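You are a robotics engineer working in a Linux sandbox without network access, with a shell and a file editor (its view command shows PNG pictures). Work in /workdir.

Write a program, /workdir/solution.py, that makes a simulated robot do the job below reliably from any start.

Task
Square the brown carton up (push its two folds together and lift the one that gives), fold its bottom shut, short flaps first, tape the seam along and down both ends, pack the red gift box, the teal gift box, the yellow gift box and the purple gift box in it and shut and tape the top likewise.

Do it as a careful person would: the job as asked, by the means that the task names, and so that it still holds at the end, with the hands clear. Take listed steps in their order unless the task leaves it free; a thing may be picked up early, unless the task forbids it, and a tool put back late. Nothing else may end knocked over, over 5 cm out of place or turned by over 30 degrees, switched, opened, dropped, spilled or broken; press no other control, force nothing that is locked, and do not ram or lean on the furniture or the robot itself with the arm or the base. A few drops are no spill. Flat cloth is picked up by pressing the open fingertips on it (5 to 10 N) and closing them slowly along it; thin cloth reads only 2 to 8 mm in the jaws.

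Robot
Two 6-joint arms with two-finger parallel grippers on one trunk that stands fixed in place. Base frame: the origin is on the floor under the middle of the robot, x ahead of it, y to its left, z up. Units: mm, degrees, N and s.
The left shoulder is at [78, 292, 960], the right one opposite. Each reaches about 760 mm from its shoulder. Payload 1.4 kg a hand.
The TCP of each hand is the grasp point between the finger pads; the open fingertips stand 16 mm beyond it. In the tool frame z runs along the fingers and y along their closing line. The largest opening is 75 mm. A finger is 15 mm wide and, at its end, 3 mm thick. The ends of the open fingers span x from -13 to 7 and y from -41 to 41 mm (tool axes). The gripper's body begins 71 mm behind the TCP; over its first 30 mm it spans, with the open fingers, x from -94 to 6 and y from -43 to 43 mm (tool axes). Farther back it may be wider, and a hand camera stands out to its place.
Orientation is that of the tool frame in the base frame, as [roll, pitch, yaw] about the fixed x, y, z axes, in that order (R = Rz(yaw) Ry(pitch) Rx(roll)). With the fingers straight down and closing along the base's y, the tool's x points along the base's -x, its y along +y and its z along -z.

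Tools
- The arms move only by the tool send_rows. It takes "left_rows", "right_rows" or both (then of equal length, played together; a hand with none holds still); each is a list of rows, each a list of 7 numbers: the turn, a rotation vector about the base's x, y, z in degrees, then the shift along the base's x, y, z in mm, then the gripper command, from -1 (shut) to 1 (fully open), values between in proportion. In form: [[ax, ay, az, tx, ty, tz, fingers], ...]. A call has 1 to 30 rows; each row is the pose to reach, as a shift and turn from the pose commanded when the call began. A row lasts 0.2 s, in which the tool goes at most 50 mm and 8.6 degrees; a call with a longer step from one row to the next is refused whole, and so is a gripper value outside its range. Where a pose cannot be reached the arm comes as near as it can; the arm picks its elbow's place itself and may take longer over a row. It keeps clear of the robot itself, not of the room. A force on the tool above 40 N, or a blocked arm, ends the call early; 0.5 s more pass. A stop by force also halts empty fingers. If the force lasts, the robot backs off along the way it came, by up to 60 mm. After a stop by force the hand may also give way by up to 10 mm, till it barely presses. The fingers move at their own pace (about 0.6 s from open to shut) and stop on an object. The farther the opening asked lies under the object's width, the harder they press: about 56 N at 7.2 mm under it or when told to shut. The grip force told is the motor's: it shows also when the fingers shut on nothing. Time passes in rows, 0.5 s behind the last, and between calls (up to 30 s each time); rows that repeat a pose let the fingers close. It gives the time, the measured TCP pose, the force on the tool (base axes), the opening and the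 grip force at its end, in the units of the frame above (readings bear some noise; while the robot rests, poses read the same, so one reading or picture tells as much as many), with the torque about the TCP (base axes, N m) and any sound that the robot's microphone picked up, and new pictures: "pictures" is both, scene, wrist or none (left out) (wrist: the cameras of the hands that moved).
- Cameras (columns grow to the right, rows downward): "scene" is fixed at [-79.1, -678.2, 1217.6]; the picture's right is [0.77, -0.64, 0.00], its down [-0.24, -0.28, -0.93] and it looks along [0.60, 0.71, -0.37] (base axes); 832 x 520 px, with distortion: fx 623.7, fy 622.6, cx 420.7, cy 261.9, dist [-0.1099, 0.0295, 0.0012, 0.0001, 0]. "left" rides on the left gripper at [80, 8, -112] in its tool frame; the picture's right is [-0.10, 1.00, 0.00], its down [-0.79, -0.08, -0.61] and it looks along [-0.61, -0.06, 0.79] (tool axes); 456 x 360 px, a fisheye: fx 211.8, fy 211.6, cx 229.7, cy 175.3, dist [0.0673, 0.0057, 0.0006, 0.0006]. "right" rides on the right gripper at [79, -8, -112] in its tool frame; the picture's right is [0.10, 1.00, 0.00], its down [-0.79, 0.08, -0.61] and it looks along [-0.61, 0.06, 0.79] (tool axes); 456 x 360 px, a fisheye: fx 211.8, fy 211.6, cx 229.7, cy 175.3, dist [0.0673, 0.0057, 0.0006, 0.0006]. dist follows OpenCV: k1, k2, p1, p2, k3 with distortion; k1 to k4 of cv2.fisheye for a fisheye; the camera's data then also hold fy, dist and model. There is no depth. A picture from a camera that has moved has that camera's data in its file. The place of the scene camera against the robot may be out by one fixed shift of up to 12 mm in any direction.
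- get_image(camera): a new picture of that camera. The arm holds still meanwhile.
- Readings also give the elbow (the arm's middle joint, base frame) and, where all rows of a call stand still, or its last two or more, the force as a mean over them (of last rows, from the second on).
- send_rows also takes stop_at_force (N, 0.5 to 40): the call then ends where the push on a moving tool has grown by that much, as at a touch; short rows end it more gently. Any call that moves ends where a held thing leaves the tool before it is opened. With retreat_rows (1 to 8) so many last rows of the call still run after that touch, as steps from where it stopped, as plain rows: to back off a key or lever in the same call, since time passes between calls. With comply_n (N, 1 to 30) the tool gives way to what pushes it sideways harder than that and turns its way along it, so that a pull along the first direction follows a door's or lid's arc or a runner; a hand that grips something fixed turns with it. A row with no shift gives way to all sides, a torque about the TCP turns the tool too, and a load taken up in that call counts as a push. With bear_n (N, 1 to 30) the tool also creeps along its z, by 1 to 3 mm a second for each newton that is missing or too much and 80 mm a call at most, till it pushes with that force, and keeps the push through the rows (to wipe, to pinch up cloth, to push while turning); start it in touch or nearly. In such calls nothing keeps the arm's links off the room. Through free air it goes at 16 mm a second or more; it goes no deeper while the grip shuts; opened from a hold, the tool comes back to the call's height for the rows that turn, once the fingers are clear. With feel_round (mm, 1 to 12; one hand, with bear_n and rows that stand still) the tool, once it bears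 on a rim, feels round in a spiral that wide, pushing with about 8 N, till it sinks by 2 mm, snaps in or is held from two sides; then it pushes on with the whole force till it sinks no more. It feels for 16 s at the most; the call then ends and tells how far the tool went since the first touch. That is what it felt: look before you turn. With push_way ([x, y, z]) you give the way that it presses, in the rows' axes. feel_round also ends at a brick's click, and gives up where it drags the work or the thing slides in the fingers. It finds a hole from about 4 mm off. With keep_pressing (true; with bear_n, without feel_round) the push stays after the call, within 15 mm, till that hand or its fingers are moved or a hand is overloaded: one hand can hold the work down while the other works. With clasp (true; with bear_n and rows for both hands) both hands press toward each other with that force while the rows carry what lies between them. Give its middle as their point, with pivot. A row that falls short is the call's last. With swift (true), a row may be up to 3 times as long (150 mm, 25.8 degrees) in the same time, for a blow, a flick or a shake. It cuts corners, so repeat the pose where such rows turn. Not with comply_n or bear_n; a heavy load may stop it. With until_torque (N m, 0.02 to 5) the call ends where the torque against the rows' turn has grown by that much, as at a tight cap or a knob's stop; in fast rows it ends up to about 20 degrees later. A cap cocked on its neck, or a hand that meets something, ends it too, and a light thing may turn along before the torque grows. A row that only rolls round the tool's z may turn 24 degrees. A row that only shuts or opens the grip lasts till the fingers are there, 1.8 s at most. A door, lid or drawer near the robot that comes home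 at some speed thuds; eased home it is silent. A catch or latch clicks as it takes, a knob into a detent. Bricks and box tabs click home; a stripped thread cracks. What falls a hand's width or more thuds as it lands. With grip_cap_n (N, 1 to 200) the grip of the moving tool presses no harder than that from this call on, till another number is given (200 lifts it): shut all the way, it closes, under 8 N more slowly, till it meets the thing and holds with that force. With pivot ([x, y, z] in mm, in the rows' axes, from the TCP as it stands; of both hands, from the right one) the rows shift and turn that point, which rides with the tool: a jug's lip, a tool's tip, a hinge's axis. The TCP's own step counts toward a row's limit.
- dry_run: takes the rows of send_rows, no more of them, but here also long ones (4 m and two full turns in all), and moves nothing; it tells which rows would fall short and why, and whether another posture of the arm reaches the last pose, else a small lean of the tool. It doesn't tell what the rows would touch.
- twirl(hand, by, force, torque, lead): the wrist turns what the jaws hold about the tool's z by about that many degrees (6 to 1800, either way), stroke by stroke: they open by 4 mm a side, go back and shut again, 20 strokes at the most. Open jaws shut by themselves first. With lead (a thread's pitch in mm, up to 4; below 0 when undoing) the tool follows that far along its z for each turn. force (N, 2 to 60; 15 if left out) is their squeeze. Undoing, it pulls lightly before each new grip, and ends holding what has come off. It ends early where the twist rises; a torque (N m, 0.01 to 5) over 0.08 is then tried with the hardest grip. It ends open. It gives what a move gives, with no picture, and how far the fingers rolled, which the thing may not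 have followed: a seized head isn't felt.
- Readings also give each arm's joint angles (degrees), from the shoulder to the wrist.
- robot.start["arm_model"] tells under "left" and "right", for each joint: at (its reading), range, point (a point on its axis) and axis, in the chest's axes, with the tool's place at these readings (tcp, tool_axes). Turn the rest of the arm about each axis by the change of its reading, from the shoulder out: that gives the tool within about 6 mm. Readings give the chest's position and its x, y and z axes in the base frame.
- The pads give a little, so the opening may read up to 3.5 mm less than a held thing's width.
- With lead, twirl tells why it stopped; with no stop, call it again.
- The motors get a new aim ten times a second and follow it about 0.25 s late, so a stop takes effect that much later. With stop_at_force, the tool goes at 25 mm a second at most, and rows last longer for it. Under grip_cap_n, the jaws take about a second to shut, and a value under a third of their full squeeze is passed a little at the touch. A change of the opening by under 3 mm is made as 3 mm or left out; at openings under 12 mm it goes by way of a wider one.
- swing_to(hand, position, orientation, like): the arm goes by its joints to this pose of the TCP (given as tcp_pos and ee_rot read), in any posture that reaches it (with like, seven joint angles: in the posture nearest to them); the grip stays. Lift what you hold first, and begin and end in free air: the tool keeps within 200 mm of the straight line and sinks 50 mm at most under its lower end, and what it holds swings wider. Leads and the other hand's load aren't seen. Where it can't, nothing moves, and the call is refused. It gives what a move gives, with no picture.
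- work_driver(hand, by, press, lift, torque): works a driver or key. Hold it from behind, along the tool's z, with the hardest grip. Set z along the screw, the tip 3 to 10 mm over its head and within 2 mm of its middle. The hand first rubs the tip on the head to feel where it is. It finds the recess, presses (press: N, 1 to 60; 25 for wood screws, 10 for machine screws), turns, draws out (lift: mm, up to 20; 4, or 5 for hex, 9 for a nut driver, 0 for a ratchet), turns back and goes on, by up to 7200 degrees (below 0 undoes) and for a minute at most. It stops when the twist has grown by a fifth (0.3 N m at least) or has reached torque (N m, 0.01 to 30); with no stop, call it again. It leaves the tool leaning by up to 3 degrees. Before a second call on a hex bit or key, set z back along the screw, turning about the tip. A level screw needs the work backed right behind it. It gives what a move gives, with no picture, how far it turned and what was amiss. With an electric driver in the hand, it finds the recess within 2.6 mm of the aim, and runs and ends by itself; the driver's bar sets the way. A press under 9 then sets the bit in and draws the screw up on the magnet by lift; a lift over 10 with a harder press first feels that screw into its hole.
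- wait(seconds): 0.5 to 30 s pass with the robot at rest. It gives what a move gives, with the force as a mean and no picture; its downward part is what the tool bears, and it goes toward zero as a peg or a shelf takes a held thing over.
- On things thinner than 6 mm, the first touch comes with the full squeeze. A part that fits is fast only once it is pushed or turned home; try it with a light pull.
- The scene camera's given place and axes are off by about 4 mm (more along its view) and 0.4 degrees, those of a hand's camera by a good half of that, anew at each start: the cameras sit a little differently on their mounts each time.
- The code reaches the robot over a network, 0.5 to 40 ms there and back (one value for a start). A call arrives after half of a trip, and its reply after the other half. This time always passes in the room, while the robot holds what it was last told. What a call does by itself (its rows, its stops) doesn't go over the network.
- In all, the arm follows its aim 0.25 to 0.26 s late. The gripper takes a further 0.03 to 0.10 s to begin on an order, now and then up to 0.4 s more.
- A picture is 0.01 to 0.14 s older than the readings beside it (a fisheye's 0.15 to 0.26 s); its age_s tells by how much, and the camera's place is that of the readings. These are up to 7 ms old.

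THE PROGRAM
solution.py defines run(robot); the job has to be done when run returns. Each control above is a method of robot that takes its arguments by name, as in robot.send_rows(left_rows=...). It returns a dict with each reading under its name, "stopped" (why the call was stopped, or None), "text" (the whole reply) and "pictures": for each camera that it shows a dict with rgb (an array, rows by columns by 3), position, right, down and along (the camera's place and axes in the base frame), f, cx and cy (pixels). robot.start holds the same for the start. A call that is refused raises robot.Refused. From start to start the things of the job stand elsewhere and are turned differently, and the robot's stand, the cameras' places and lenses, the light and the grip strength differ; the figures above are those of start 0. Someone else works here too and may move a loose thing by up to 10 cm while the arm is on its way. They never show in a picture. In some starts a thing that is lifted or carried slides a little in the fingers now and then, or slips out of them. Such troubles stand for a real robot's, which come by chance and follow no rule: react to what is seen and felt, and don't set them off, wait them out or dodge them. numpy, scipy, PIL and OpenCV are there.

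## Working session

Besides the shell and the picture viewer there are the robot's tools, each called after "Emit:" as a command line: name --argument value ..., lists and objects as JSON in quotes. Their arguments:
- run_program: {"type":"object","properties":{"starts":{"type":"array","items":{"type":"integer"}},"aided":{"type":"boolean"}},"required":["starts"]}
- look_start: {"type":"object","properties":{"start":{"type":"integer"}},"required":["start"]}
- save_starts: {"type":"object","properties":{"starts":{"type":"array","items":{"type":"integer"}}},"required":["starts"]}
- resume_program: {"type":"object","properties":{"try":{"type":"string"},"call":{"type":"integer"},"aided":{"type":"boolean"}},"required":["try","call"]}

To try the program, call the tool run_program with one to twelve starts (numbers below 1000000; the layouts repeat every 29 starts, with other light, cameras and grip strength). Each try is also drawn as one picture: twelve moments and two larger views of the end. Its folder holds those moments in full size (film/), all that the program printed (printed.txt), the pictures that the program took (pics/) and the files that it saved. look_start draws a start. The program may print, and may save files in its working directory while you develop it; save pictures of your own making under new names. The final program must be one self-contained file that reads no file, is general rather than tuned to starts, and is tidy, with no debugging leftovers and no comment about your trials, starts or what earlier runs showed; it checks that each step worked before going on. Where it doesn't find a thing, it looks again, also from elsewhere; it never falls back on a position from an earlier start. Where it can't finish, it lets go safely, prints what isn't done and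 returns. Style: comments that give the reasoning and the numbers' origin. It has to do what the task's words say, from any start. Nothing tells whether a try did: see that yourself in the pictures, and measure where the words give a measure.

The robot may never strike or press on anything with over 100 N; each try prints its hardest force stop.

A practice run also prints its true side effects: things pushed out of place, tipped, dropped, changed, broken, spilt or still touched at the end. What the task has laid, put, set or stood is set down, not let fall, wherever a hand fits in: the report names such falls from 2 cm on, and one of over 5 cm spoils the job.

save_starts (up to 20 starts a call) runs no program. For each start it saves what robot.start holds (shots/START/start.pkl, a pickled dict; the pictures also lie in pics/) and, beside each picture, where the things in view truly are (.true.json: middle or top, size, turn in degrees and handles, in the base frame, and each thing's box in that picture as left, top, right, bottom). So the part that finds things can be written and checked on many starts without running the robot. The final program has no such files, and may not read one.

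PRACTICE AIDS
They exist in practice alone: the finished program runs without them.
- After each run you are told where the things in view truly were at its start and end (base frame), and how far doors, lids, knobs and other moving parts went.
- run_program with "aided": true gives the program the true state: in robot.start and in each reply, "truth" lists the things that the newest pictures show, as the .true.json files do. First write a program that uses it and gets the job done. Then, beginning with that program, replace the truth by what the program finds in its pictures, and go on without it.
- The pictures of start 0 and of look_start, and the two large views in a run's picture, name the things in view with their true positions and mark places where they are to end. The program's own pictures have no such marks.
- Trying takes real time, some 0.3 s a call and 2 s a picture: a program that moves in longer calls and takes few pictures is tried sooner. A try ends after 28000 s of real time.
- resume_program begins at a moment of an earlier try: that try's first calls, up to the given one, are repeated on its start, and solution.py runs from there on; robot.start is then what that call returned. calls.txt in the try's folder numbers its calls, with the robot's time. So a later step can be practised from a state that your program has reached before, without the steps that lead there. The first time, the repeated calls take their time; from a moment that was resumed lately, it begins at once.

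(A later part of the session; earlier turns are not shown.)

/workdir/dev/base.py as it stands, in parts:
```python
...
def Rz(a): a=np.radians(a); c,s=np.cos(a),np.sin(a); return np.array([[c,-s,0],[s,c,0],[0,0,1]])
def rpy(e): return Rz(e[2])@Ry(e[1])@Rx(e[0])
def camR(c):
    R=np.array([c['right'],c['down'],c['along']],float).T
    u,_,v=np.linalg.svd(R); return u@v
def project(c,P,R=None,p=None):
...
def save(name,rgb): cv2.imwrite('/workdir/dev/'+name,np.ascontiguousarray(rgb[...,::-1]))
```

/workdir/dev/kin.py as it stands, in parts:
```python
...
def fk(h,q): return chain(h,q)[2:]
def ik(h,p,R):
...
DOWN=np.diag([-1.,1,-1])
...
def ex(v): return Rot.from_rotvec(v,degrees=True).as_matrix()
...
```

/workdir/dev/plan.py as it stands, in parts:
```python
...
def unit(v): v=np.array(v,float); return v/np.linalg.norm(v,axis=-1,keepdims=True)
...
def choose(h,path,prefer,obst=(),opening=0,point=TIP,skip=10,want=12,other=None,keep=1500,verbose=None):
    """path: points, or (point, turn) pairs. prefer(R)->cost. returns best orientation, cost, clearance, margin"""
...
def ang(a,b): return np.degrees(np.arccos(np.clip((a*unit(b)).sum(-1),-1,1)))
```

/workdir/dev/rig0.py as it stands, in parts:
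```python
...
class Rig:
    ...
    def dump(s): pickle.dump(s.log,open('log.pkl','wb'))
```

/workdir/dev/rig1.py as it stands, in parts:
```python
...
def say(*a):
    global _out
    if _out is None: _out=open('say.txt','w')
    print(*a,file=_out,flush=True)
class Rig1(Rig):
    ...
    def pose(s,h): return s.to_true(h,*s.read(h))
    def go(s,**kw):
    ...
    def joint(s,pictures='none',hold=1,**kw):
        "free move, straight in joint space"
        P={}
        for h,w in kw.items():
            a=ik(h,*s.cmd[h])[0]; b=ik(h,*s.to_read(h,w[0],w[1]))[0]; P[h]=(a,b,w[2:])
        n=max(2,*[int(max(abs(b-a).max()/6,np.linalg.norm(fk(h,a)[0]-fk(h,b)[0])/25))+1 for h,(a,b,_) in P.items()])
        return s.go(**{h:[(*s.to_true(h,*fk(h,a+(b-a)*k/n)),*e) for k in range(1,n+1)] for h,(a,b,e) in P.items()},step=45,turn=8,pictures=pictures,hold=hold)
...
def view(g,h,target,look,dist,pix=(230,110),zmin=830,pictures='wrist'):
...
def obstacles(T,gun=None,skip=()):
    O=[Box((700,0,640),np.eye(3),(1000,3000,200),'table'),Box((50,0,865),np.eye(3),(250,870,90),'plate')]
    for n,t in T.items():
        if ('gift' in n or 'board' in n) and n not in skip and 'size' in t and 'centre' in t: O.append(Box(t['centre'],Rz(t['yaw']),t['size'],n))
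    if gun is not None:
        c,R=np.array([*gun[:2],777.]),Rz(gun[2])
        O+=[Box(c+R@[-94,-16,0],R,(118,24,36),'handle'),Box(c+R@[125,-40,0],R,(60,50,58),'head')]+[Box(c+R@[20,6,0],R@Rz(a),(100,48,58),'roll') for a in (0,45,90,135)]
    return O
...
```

Emit:
resume_program --try "008_start20" --call 18 --aided true

```text
start 20: the program ran to its end; ended at 104 s after 35 calls; force stops 1, the hardest at 40 N; side effects: none; picture: runs/015_start20/film.png
truly, at the start (base frame, mm): red gift box middle [485.0, 70.0, 786.0], turned 89.0 degrees; brown carton inside top [358.0, -156.0, 818.0], turned -84.0 degrees; teal gift box middle [492.0, 170.0, 786.0], turned 82.0 degrees; yellow gift box middle [385.0, 77.0, 786.0], turned 84.0 degrees; purple gift box middle [393.0, 177.0, 786.0], turned 91.0 degrees; brown carton left bottom flap middle [314.0, -126.0, 748.0], turned to 0.0 degrees (shut 90.0, open 0.0); brown carton front bottom flap middle [314.0, -161.0, 742.0], turned to 0.0 degrees (shut 90.0, open 0.0); brown carton left wall middle [399.0, -117.0, 748.0], turned to 2.0 degrees (shut 90.0, open 0.0); brown carton back bottom flap middle [331.0, -310.0, 751.0], turned to 0.0 degrees (shut 90.0, open 0.0); brown carton back wall middle [419.0, -301.0, 751.0], turned to 178.0 degrees (shut 90.0, open 0.0); brown carton right bottom flap middle [338.0, -345.0, 744.0], turned to -0.0 degrees (shut 90.0, open 0.0); brown carton left top flap middle [483.0, -107.0, 748.0], turned to 0.0 degrees (shut 90.0, open 0.0); brown carton front top flap middle [491.0, -142.0, 742.0], turned to 0.0 degrees (shut 90.0, open 0.0); brown carton right wall middle [423.0, -336.0, 744.0], turned to 2.0 degrees (shut 90.0, open 0.0); gift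 board middle [439.0, 123.0, 744.0], turned 86.0 degrees; brown carton back top flap middle [507.0, -291.0, 751.0], turned to 0.0 degrees (shut 90.0, open 0.0)
truly, at the end (base frame, mm): brown carton middle [428.0, -96.0, 742.0], turned -87.0 degrees; red gift box middle [486.0, 72.0, 786.0], turned 90.0 degrees; brown carton inside top [383.0, -99.0, 819.0], turned -87.0 degrees; teal gift box middle [492.0, 172.0, 786.0], turned 82.0 degrees; yellow gift box middle [386.0, 78.0, 786.0], turned 85.0 degrees; purple gift box middle [392.0, 178.0, 786.0], turned 92.0 degrees; brown carton front bottom flap middle [339.0, -101.0, 742.0], turned to 0.3 degrees (shut 90.0, open 0.0); brown carton back bottom flap middle [348.0, -249.0, 767.0], turned to 1.2 degrees (shut 90.0, open 0.0); brown carton left bottom flap middle [341.0, -65.0, 756.0], turned to 0.4 degrees (shut 90.0, open 0.0); brown carton right bottom flap middle [354.0, -285.0, 752.0], turned to -0.5 degrees (shut 90.0, open 0.0); brown carton right wall middle [439.0, -280.0, 753.0], turned to 8.4 degrees (shut 90.0, open 0.0); brown carton back wall middle [437.0, -244.0, 767.0], turned to 171.6 degrees (shut 90.0, open 0.0); brown carton left wall middle [426.0, -60.0, 757.0], turned to 8.4 degrees (shut 90.0, open 0.0); brown carton right top flap middle [524.0, -275.0, 753.0], turned to -0.1 degrees (shut 90.0, open 0.0); brown carton back top flap middle [525.0, -239.0, 767.0], turned to 0.0 degrees (shut 90.0, open 0.0); brown carton front top flap middle [517.0, -91.0, 742.0], turned to 0.1 degrees (shut 90.0, open 0.0)
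truly, parts that move: brown carton left bottom flap turns from 90 (shut) to 0 (open) degrees: 0 at the start, 0 to 2.3 on the way, 0.4 at the end; brown carton front bottom flap turns from 90 (shut) to 0 (open) degrees: 0 at the start, -0.1 to 0.3 on the way, 0.3 at the end; brown carton left wall turns from 90 (shut) to 0 (open) degrees: 2 at the start, 2 to 38.7 on the way, 8.4 at the end; brown carton back bottom flap turns from 90 (shut) to 0 (open) degrees: 0 at the start, 0 to 4 on the way, 1.2 at the end; brown carton back wall turns from 90 (shut) to 0 (open) degrees: 178 at the start, 141.3 to 178 on the way, 171.6 at the end; brown carton right bottom flap turns from 90 (shut) to 0 (open) degrees: -0 at the start, -1.2 to -0 on the way, -0.5 at the end; brown carton left top flap turns from 90 (shut) to 0 (open) degrees: 0 at the start, 0 to 0 on the way, 0 at the end; brown carton front top flap turns from 90 (shut) to 0 (open) degrees: 0 at the start, 0 to 0.1 on the way, 0.1 at the end
STOPPED stopped in row 4 (left hand): the force on the tool passed its limit at 40 N (the readings are from after the stop); the commanded pose is now the measured one
```

```bash
cd /workdir; tail -n +4 runs/015*/say.txt | sed -E 's/ ?[A-Z]{3}=-?0\.[0-9]//g';  GAMMA=.7 python3 dev/mont.py L right,scene 1 99 6 320
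```

```text
-11.460581440698533 [-26.4   56.85  75.93  67.98  61.18 -38.19] 20.022159920767137
1 60.1 l(13,-141,792) F[ 1.2 -0.7 -0.8] o0 r(269,-36,804) F[-0.   0.2 -1.4] o75  
2 62.4 l(16,-141,750) F[ 1.3 -0.4 -1.6] o0 r(269,-29,746) F[-0.8  0.1 -3.1] o75  
3 64.3 l(15,-122,749) F[ 1.  -0.4 -1.4] o0  
4 66.4 l(15,-122,747) F[ 1.3 -0.6 -4.7] o0  
5 68.5 l(14,-123,746) F[  1.6  -0.6 -10.6] o0  
6 71.0 r(257,-33,744) F[-0.6  3.4 -3.2] o75  
    BW=178.0 LW=2.0 RW=2.0 [ 405 -152  742]y-84.0t0
8 73.0 r(257,-33,749) F[-0.3  1.1  1.8] o75  
    BW=176.1 LW=3.9 RW=3.9 [ 405 -152  742]y-84.0t0
10 75.1 r(254,-33,770) F[-0.3  1.1  2. ] o75  
    BW=167.9 LW=12.1 RW=12.1 [ 405 -152  742]y-84.0t0
12 77.4 r(247,-33,794) F[-0.4  1.5  2. ] o75  
    BW=158.8 LW=21.2 RW=21.2 [ 405 -151  743]y-84.0t0
14 80.3 r(228,-32,828) F[-0.3  2.1  1.2] o75  
    BW=143.6 LW=36.4 RW=36.4 [ 405 -151  742]y-84.0t0
16 83.9 r(208,-12,851) F[-3.   3.6  3.7] o75  
    BBF=4.0 BW=141.3 LBF=2.3 LW=38.7 RBF=-1.2 RW=38.7 [ 411 -135  757]y-78.0t6
18 85.1 r(194,-14,859) F[ 0.  0. -0.] o75 stopped in row 4 (left hand): the force on the tool passed its limit at 40 N (the readings are from after the stop); the commanded pose is now the measured one 
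    BBF=1.2 BW=171.6 LW=8.4 RW=8.4 [428 -96 742]y-87.0t0
20 91.4 r(94,-37,887) F[ 0.1 -0.1  0.1] o75  
    BBF=1.2 BW=171.6 LW=8.4 RW=8.4 [428 -96 742]y-87.0t0
22 94.3 r(60,-35,880) F[ 0.2  0.5 -0.2] o75  
    BBF=1.2 BW=171.6 LW=8.4 RW=8.4 [428 -96 742]y-87.0t0
    BBF=1.2 BW=171.6 LW=8.4 RW=8.4 [428 -96 742]y-87.0t0
25 96.1 r(84,-35,885) F[-0.2 -0.3 -0.3] o75  
    BBF=1.2 BW=171.6 LW=8.4 RW=8.4 [428 -96 742]y-87.0t0
27 97.8 r(108,-34,887) F[-0.1 -0.4 -0.3] o75  
    BBF=1.2 BW=171.6 LW=8.4 RW=8.4 [428 -96 742]y-87.0t0
29 99.5 r(132,-34,884) F[-0.  -0.2 -0.9] o75  
    BBF=1.2 BW=171.6 LW=8.4 RW=8.4 [428 -96 742]y-87.0t0
31 101.2 r(157,-33,878) F[-0.1 -0.3 -0.8] o75  
    BBF=1.2 BW=171.6 LW=8.4 RW=8.4 [428 -96 742]y-87.0t0
33 103.6 r(200,-33,851) F[-0.1 -0.2 -0.9] o75  
    BBF=1.2 BW=171.6 LW=8.4 RW=8.4 [428 -96 742]y-87.0t0
    BBF=1.2 BW=171.6 LW=8.4 RW=8.4 [428 -96 742]y-87.0t0
/workdir/runs/015_start20 16
```

View /workdir/runs/015_start20/film.png

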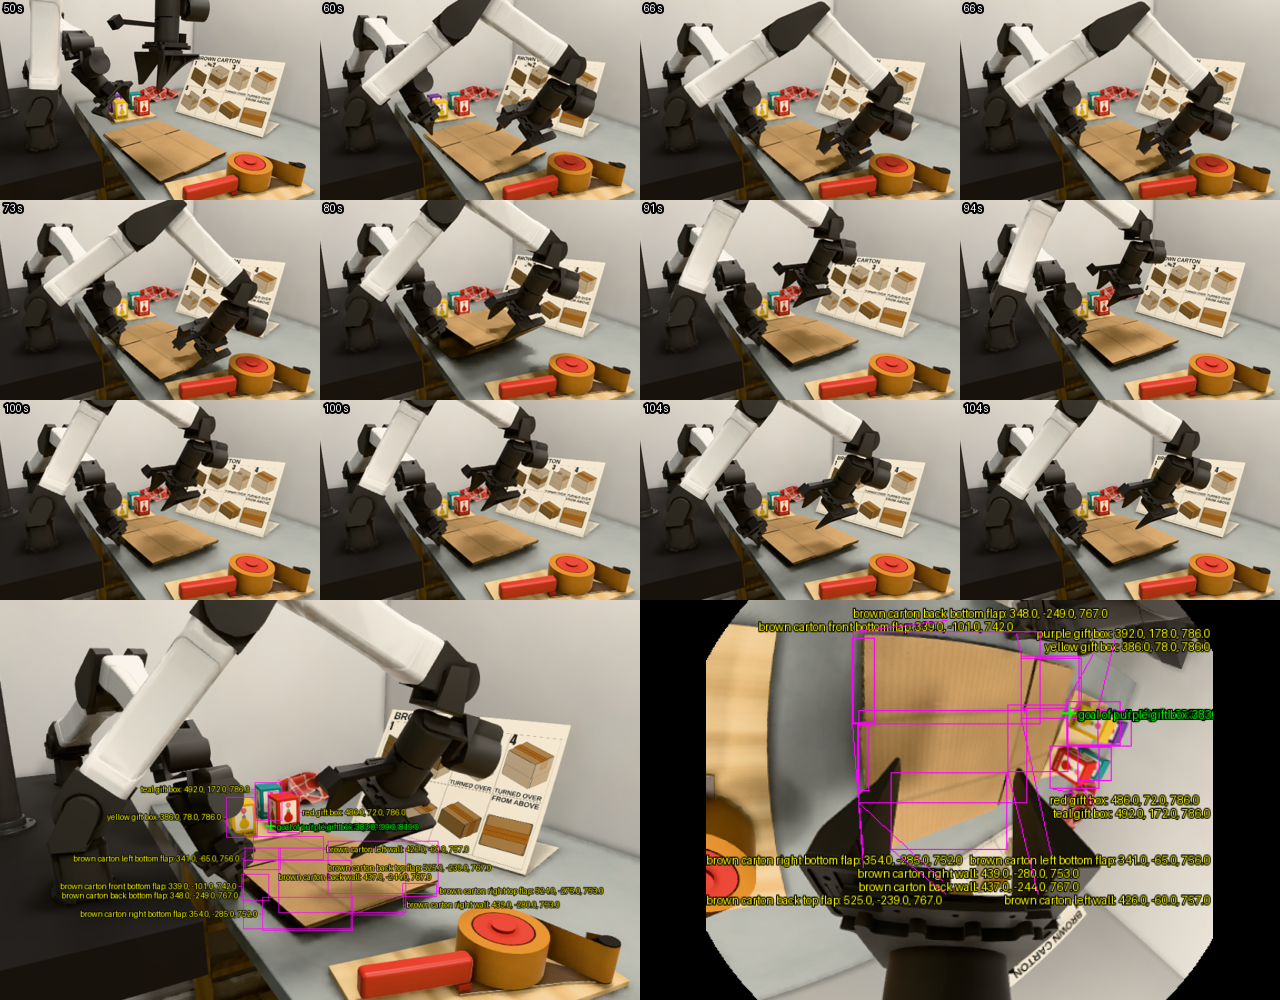

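```bash
cd /workdir
cat > solution.py <<'EOF'
import sys; sys.path.insert(0,'/workdir/dev')
from rig1 import *
def run(robot):
    g=Rig1(robot,20); g.gun=True
    c=np.array([460,-529,777.]); Rg=Rz(-10); G=lambda x,y,z=0:c+Rg@[x,y,z]
    g.joint(right=([400,-450,960],DOWN,1))
    for tgt,look,d in ((G(135,-45,20),(0.05,0,-1),130),(G(135,-45,20),(0.6,-0.1,-1),130),(G(135,-45,10),(0.2,-0.9,-.8),150),(G(135,-45,10),(0.4,0.7,-1),150),(G(-40,0,0),(0.05,0,-1),170),(G(0,0,0),(0.1,-0.8,-1),200)):
        view(g,'right',tgt,look,d,pix=(230,70),zmin=835)
    g.look('right'); say(g.T['red tape gun'])
    g.dump()
EOF
```

```text
(no output)
```

Emit:
resume_program --try "008_start20" --call 18 --aided true

```text
start 20: the program crashed; ended at 57 s after 1 calls; force stops 0; side effects: none; picture: runs/016_start20/film.png
truly, at the start (base frame, mm): red gift box middle [485.0, 70.0, 786.0], turned 89.0 degrees; brown carton inside top [358.0, -156.0, 818.0], turned -84.0 degrees; teal gift box middle [492.0, 170.0, 786.0], turned 82.0 degrees; yellow gift box middle [385.0, 77.0, 786.0], turned 84.0 degrees; purple gift box middle [393.0, 177.0, 786.0], turned 91.0 degrees; brown carton left bottom flap middle [314.0, -126.0, 748.0], turned to 0.0 degrees (shut 90.0, open 0.0); brown carton front bottom flap middle [314.0, -161.0, 742.0], turned to 0.0 degrees (shut 90.0, open 0.0); brown carton left wall middle [399.0, -117.0, 748.0], turned to 2.0 degrees (shut 90.0, open 0.0); brown carton back bottom flap middle [331.0, -310.0, 751.0], turned to 0.0 degrees (shut 90.0, open 0.0); brown carton back wall middle [419.0, -301.0, 751.0], turned to 178.0 degrees (shut 90.0, open 0.0); brown carton right bottom flap middle [338.0, -345.0, 744.0], turned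 to -0.0 degrees (shut 90.0, open 0.0); brown carton left top flap middle [483.0, -107.0, 748.0], turned to 0.0 degrees (shut 90.0, open 0.0); brown carton front top flap middle [491.0, -142.0, 742.0], turned to 0.0 degrees (shut 90.0, open 0.0); brown carton right wall middle [423.0, -336.0, 744.0], turned to 2.0 degrees (shut 90.0, open 0.0); gift board middle [439.0, 123.0, 744.0], turned 86.0 degrees; brown carton back top flap middle [507.0, -291.0, 751.0], turned to 0.0 degrees (shut 90.0, open 0.0)
truly, at the end (base frame, mm): brown carton middle [402.0, -152.0, 742.0], turned -84.0 degrees; red gift box middle [485.0, 70.0, 786.0], turned 89.0 degrees; brown carton inside top [358.0, -156.0, 818.0], turned -84.0 degrees; teal gift box middle [492.0, 170.0, 786.0], turned 82.0 degrees; yellow gift box middle [385.0, 77.0, 786.0], turned 84.0 degrees; purple gift box middle [393.0, 177.0, 786.0], turned 91.0 degrees; red tape gun middle [460.0, -529.0, 777.0], turned -10.0 degrees; tape board middle [461.0, -534.0, 744.0], turned -100.0 degrees; brown carton right wall middle [423.0, -336.0, 744.0], turned to 2.0 degrees (shut 90.0, open 0.0); brown carton right bottom flap middle [338.0, -345.0, 744.0], turned to -0.0 degrees (shut 90.0, open 0.0); brown carton back wall middle [419.0, -301.0, 751.0], turned to 178.0 degrees (shut 90.0, open 0.0); brown carton back bottom flap middle [331.0, -310.0, 751.0], turned to 0.0 degrees (shut 90.0, open 0.0); brown carton right top flap middle [507.0, -326.0, 744.0], turned to -0.0 degrees (shut 90.0, open 0.0); brown carton back top flap middle [507.0, -291.0, 751.0], turned to 0.0 degrees (shut 90.0, open 0.0); gift board middle [439.0, 123.0, 744.0], turned 86.0 degrees; brown carton front bottom flap middle [314.0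, -161.0, 742.0], turned to 0.0 degrees (shut 90.0, open 0.0)
truly, parts that move: brown carton left bottom flap turns from 90 (shut) to 0 (open) degrees: 0 at the start, 0 to 0 on the way, 0 at the end; brown carton front bottom flap turns from 90 (shut) to 0 (open) degrees: 0 at the start, 0 to 0 on the way, 0 at the end; brown carton left wall turns from 90 (shut) to 0 (open) degrees: 2 at the start, 2 to 2 on the way, 2 at the end; brown carton back bottom flap turns from 90 (shut) to 0 (open) degrees: 0 at the start, 0 to 0 on the way, 0 at the end; brown carton back wall turns from 90 (shut) to 0 (open) degrees: 178 at the start, 178 to 178 on the way, 178 at the end; brown carton right bottom flap turns from 90 (shut) to 0 (open) degrees: -0 at the start, -0 to -0 on the way, -0 at the end; brown carton left top flap turns from 90 (shut) to 0 (open) degrees: 0 at the start, 0 to 0 on the way, 0 at the end; brown carton front top flap turns from 90 (shut) to 0 (open) degrees: 0 at the start, 0 to 0 on the way, 0 at the end
Traceback (most recent call last):
  File "solution.py", line 8, in run
    view(g,'right',tgt,look,d,pix=(230,70),zmin=835)
    ~~~~^^^^^^^^^^^^^^^^^^^^^^^^^^^^^^^^^^^^^^^^^^^^
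  File "/workdir/dev/rig1.py", line 92, in view
    c=g.log[0]['pictures'][h]; r0=g.log[0]; Rt=rpy(r0[h+'_ee_rot']); pc=Rt.T@(c['position']-np.array(r0[h+'_tcp_pos']))
      ~~~~~~~~~~~~~~~~~~~~^^^
KeyError: 'right'
```

```bash
cd /workdir; cat runs/016*/say.txt | sed -E 's/ ?[A-Z]{3}=-?0\.[0-9]//g';  GAMMA=.7 python3 dev/mont.py L right 1 99 3 620
```

```text
1 56.6 r(399,-449,946) F[ 0.1 -0.3 -1. ] o75  Traceback (most recent call last):
  File "/workdir/dev/mont.py", line 14, in <module>
    cv2.imwrite('/workdir/dev/z.png',np.vstack([np.hstack(ims[k:k+cols]) for k in range(0,len(ims),cols)])); print(run,len(fs))
                                     ~~~~~~~~~^^^^^^^^^^^^^^^^^^^^^^^^^^^^^^^^^^^^^^^^^^^^^^^^^^^^^^^^^^^^
    return _nx.concatenate(arrs, 0, dtype=dtype, casting=casting)
           ~~~~~~~~~~~~~~~^^^^^^^^^^^^^^^^^^^^^^^^^^^^^^^^^^^^^^^
ValueError: need at least one array to concatenate
```

View /workdir/dev/z.png

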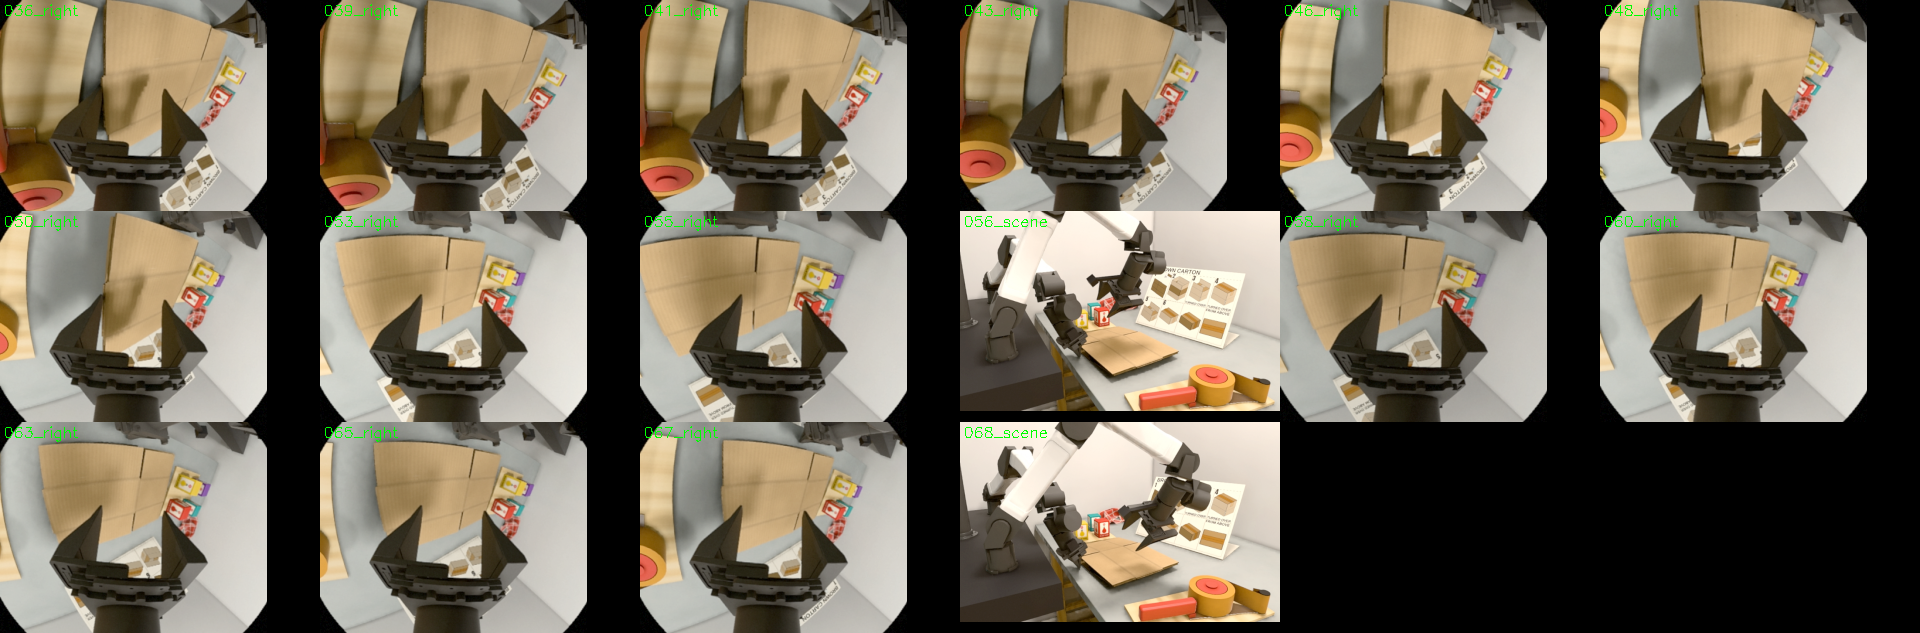

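```bash
cd /workdir; cat >> dev/rig1.py <<'EOF'
CAMP={'left':np.array([80,8,-112.]),'right':np.array([79,-8,-112.])}
def view(g,h,target,look,dist,O=None,pictures='wrist',up=45):
    "camera at target-look*dist, target about `up` deg above the picture's middle"
    look=unit(look); cam=np.array(target)-look*dist; ax=np.array([np.sin(np.radians(up-37.5)),0,np.cos(np.radians(up-37.5))])
    R,*e=choose(h,[cam],lambda G:ang(G@ax,look)**2/100,O or obstacles({}),opening=75,point=CAMP[h],skip=0,want=25)
    if e[1]<10 or e[2]<3: say('no view',target,look,e); return
    p,R0=g.pose(h)
    if p[2]<880: g.go(**{h:(p+[0,0,880-p[2]],R0)})
    q=cam-R@CAMP[h]
    if q[2]<880: 
        try: g.joint(**{h:(q+[0,0,880-q[2]],R)})
        except Exception: return
    return g.joint(**{h:(q,R)},pictures=pictures,hold=3)
EOF
sed -i "s/view(g,'right',tgt,look,d,pix=(230,70),zmin=835)/view(g,'right',tgt,look,d,obstacles({},(460,-529,-10)),up=35)/" solution.py
```

```text
(no output)
```

Emit:
resume_program --try "008_start20" --call 18 --aided true

```text
start 20: the program ran to its end; ended at 99 s after 19 calls; force stops 0; side effects: none; picture: runs/017_start20/film.png
truly, at the start (base frame, mm): red gift box middle [485.0, 70.0, 786.0], turned 89.0 degrees; brown carton inside top [358.0, -156.0, 818.0], turned -84.0 degrees; teal gift box middle [492.0, 170.0, 786.0], turned 82.0 degrees; yellow gift box middle [385.0, 77.0, 786.0], turned 84.0 degrees; purple gift box middle [393.0, 177.0, 786.0], turned 91.0 degrees; brown carton left bottom flap middle [314.0, -126.0, 748.0], turned to 0.0 degrees (shut 90.0, open 0.0); brown carton front bottom flap middle [314.0, -161.0, 742.0], turned to 0.0 degrees (shut 90.0, open 0.0); brown carton left wall middle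 [399.0, -117.0, 748.0], turned to 2.0 degrees (shut 90.0, open 0.0); brown carton back bottom flap middle [331.0, -310.0, 751.0], turned to 0.0 degrees (shut 90.0, open 0.0); brown carton back wall middle [419.0, -301.0, 751.0], turned to 178.0 degrees (shut 90.0, open 0.0); brown carton right bottom flap middle [338.0, -345.0, 744.0], turned to -0.0 degrees (shut 90.0, open 0.0); brown carton left top flap middle [483.0, -107.0, 748.0], turned to 0.0 degrees (shut 90.0, open 0.0); brown carton front top flap middle [491.0, -142.0, 742.0], turned to 0.0 degrees (shut 90.0, open 0.0); brown carton right wall middle [423.0, -336.0, 744.0], turned to 2.0 degrees (shut 90.0, open 0.0); gift board middle [439.0, 123.0, 744.0], turned 86.0 degrees; brown carton back top flap middle [507.0, -291.0, 751.0], turned to 0.0 degrees (shut 90.0, open 0.0)
truly, at the end (base frame, mm): brown carton middle [402.0, -152.0, 742.0], turned -84.0 degrees; red gift box middle [485.0, 70.0, 786.0], turned 89.0 degrees; brown carton inside top [358.0, -156.0, 818.0], turned -84.0 degrees; teal gift box middle [492.0, 170.0, 786.0], turned 82.0 degrees; yellow gift box middle [385.0, 77.0, 786.0], turned 84.0 degrees; purple gift box middle [393.0, 177.0, 786.0], turned 91.0 degrees; red tape gun middle [460.0, -529.0, 777.0], turned -10.0 degrees; tape board middle [461.0, -534.0, 744.0], turned -100.0 degrees; brown carton right wall middle [423.0, -336.0, 744.0], turned to 2.0 degrees (shut 90.0, open 0.0); brown carton right bottom flap middle [338.0, -345.0, 744.0], turned to -0.0 degrees (shut 90.0, open 0.0); brown carton right top flap middle [507.0, -326.0, 744.0], turned to -0.0 degrees (shut 90.0, open 0.0); brown carton back wall middle [419.0, -301.0, 751.0], turned to 178.0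 degrees (shut 90.0, open 0.0); brown carton back bottom flap middle [331.0, -310.0, 751.0], turned to 0.0 degrees (shut 90.0, open 0.0); brown carton back top flap middle [507.0, -291.0, 751.0], turned to 0.0 degrees (shut 90.0, open 0.0); gift board middle [439.0, 123.0, 744.0], turned 86.0 degrees; brown carton front bottom flap middle [314.0, -161.0, 742.0], turned to 0.0 degrees (shut 90.0, open 0.0)
truly, parts that move: brown carton left bottom flap turns from 90 (shut) to 0 (open) degrees: 0 at the start, 0 to 0 on the way, 0 at the end; brown carton front bottom flap turns from 90 (shut) to 0 (open) degrees: 0 at the start, 0 to 0 on the way, 0 at the end; brown carton left wall turns from 90 (shut) to 0 (open) degrees: 2 at the start, 2 to 2 on the way, 2 at the end; brown carton back bottom flap turns from 90 (shut) to 0 (open) degrees: 0 at the start, 0 to 0 on the way, 0 at the end; brown carton back wall turns from 90 (shut) to 0 (open) degrees: 178 at the start, 178 to 178 on the way, 178 at the end; brown carton right bottom flap turns from 90 (shut) to 0 (open) degrees: -0 at the start, -0 to -0 on the way, -0 at the end; brown carton left top flap turns from 90 (shut) to 0 (open) degrees: 0 at the start, 0 to 0 on the way, 0 at the end; brown carton front top flap turns from 90 (shut) to 0 (open) degrees: 0 at the start, 0 to 0 on the way, 0 at the end
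```

```bash
cd /workdir; cat runs/017*/say.txt | sed -E 's/ ?[A-Z]{3}=-?0\.[0-9]//g' | tail -4;  GAMMA=.7 python3 dev/mont.py L right 1 99 3 620
```

```text
17 97.4 r(411,-535,865) F[-0.4  0.6  1.1] o75  
18 98.9 r(411,-534,864) F[0.  0.2 0.3] o75  
    BW=178.0 G[ 460 -529  777]y-10.0t0 RW=2.0 [ 402 -152  742]y-84.0t0
{'name': 'red tape gun', 'centre': [460.0, -529.0, 777.0], 'size': [307.0, 125.0, 58.0], 'yaw': -10.0, 'tilt': 0, 'foot_top_z': [748.0, 806.0], 'handles': [[365.0, -529.0, 777.0]]}
/workdir/runs/017_start20 7
```

View /workdir/dev/z.png

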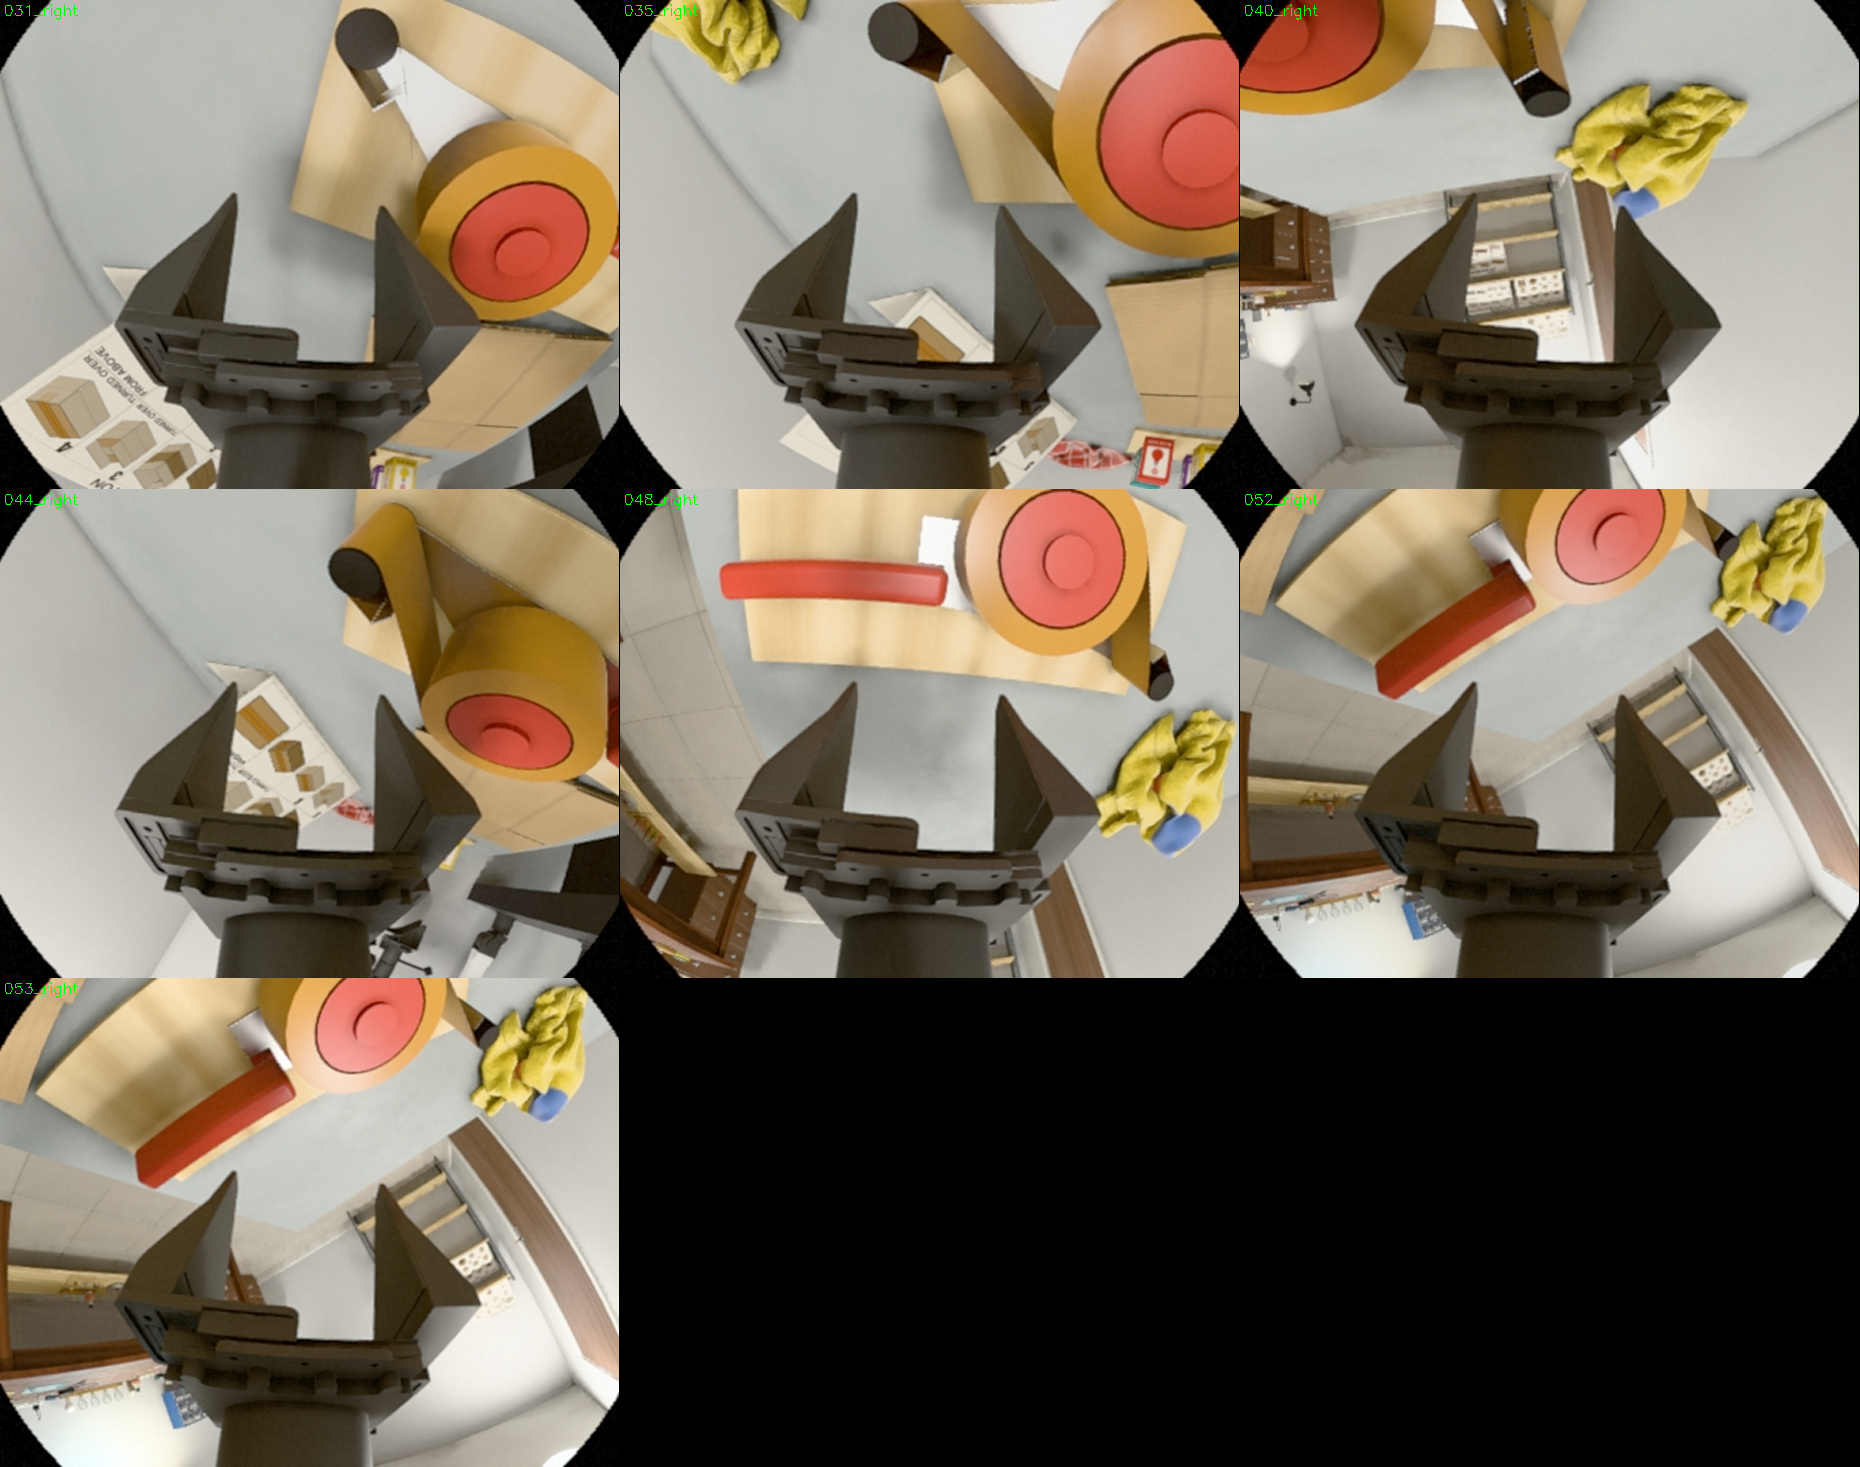

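```bash
cd /workdir/dev; cat > truecam.py <<'EOF'
from kin import *
def truecam(r,h,cal):
    c=dict(r['pictures'][h]); pt,Rt=np.array(r[h+'_tcp_pos']),rpy(r[h+'_ee_rot']); x=cal[h]
    p,R=fk(h,ik(h,pt,Rt)[0]+x[:6]); p=p+x[12:15]; Rc=R@Rt.T@camR(c)@ex(x[9:12]); c['position']=p+R@(Rt.T@(c['position']-pt)+x[6:9]); c['right'],c['down'],c['along']=Rc.T
    return c
def warp(c,o,A,B,a0,a1,b0,b1,s,grid=20):
    a=np.arange(a0,a1,1/s); b=np.arange(b1,b0,-1/s); P=np.array(o)+a[None,:,None]*np.array(A)+b[:,None,None]*np.array(B)
    uv=project(c,P).astype(np.float32); im=cv2.remap(np.ascontiguousarray(c['rgb']),uv[...,0],uv[...,1],cv2.INTER_CUBIC); im=(255*(im/255.)**.7).astype(np.uint8)
    for x in range(int(np.ceil(a0/grid))*grid,a1,grid):
        for y in range(int(np.ceil(b0/grid))*grid,b1,grid): cv2.circle(im,(int((x-a0)*s),int((b1-y)*s)),1,(0,255,0),-1)
        cv2.putText(im,str(x),(int((x-a0)*s)-10,12),0,.35,(0,0,255),1)
    for y in range(int(np.ceil(b0/grid))*grid,b1,grid): cv2.putText(im,str(y),(0,int((b1-y)*s)+4),0,.35,(0,0,255),1)
    return im
EOF
python3 - <<'EOF'
from truecam import *
log=pickle.load(open('../runs/017_start20/log.pkl','rb')); cal=pickle.load(open('cal_20.pkl','rb')); R=Rz(-10)
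C=[truecam(r,'right',cal) for r in log if 'right' in r.get('pictures',{})]
ims=[warp(C[k],(460,-529,803),R[:,0],R[:,1],60,180,-80,40,4) for k in (0,1,3)]
ims2=[warp(C[4],(460,-529,z),R[:,0],R[:,1],-170,100,-70,80,720/270) for z in (794,804)]
save('z.png',np.vstack([np.hstack(ims),np.hstack(ims2)[:,:1440]]))
EOF
```

```text
Traceback (most recent call last):
  File "<stdin>", line 3, in <module>
  File "/workdir/dev/truecam.py", line 3, in truecam
    c=dict(r['pictures'][h]); pt,Rt=np.array(r[h+'_tcp_pos']),rpy(r[h+'_ee_rot']); x=cal[h]
                                             ~^^^^^^^^^^^^^^
KeyError: 'right_tcp_pos'
```

View /workdir/dev/z.png

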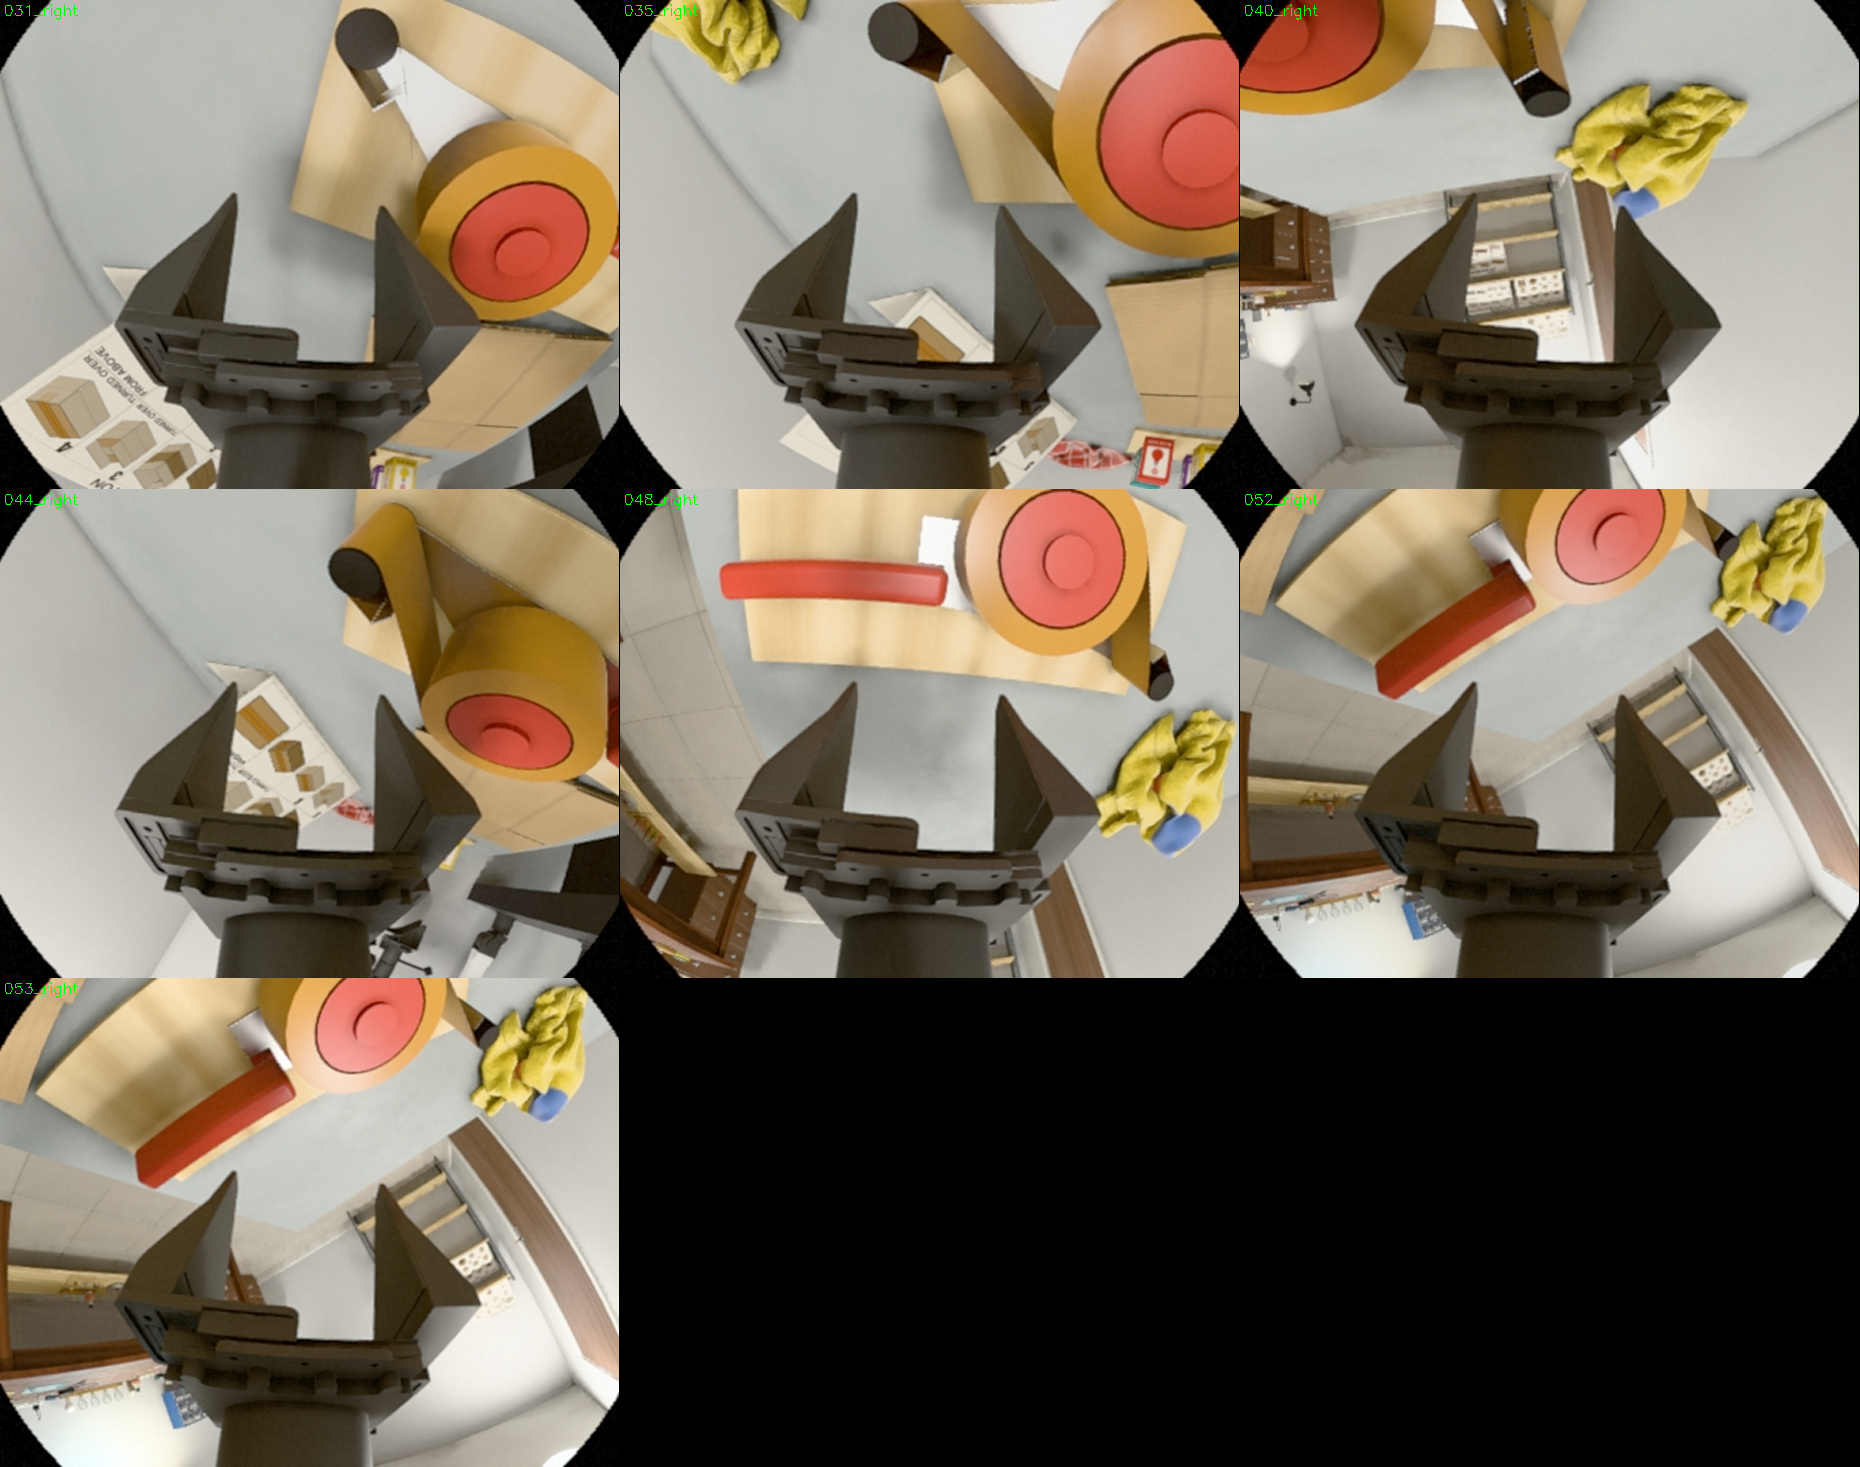

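```bash
cd /workdir/dev; python3 - <<'EOF'
from truecam import *
log=pickle.load(open('../runs/017_start20/log.pkl','rb')); cal=pickle.load(open('cal_20.pkl','rb')); R=Rz(-10)
C=[truecam(r,'right',cal) for r in log if 'right' in r.get('pictures',{}) and 'right_tcp_pos' in r]
ims=[warp(C[k],(460,-529,803),R[:,0],R[:,1],60,180,-80,40,4) for k in (0,1,3)]
ims2=[warp(C[4],(460,-529,z),R[:,0],R[:,1],-170,100,-70,80,720/270) for z in (794,804)]
save('z.png',np.vstack([np.hstack(ims),np.hstack(ims2)[:,:1440]])); print('ok')
EOF
```

```text
ok
```

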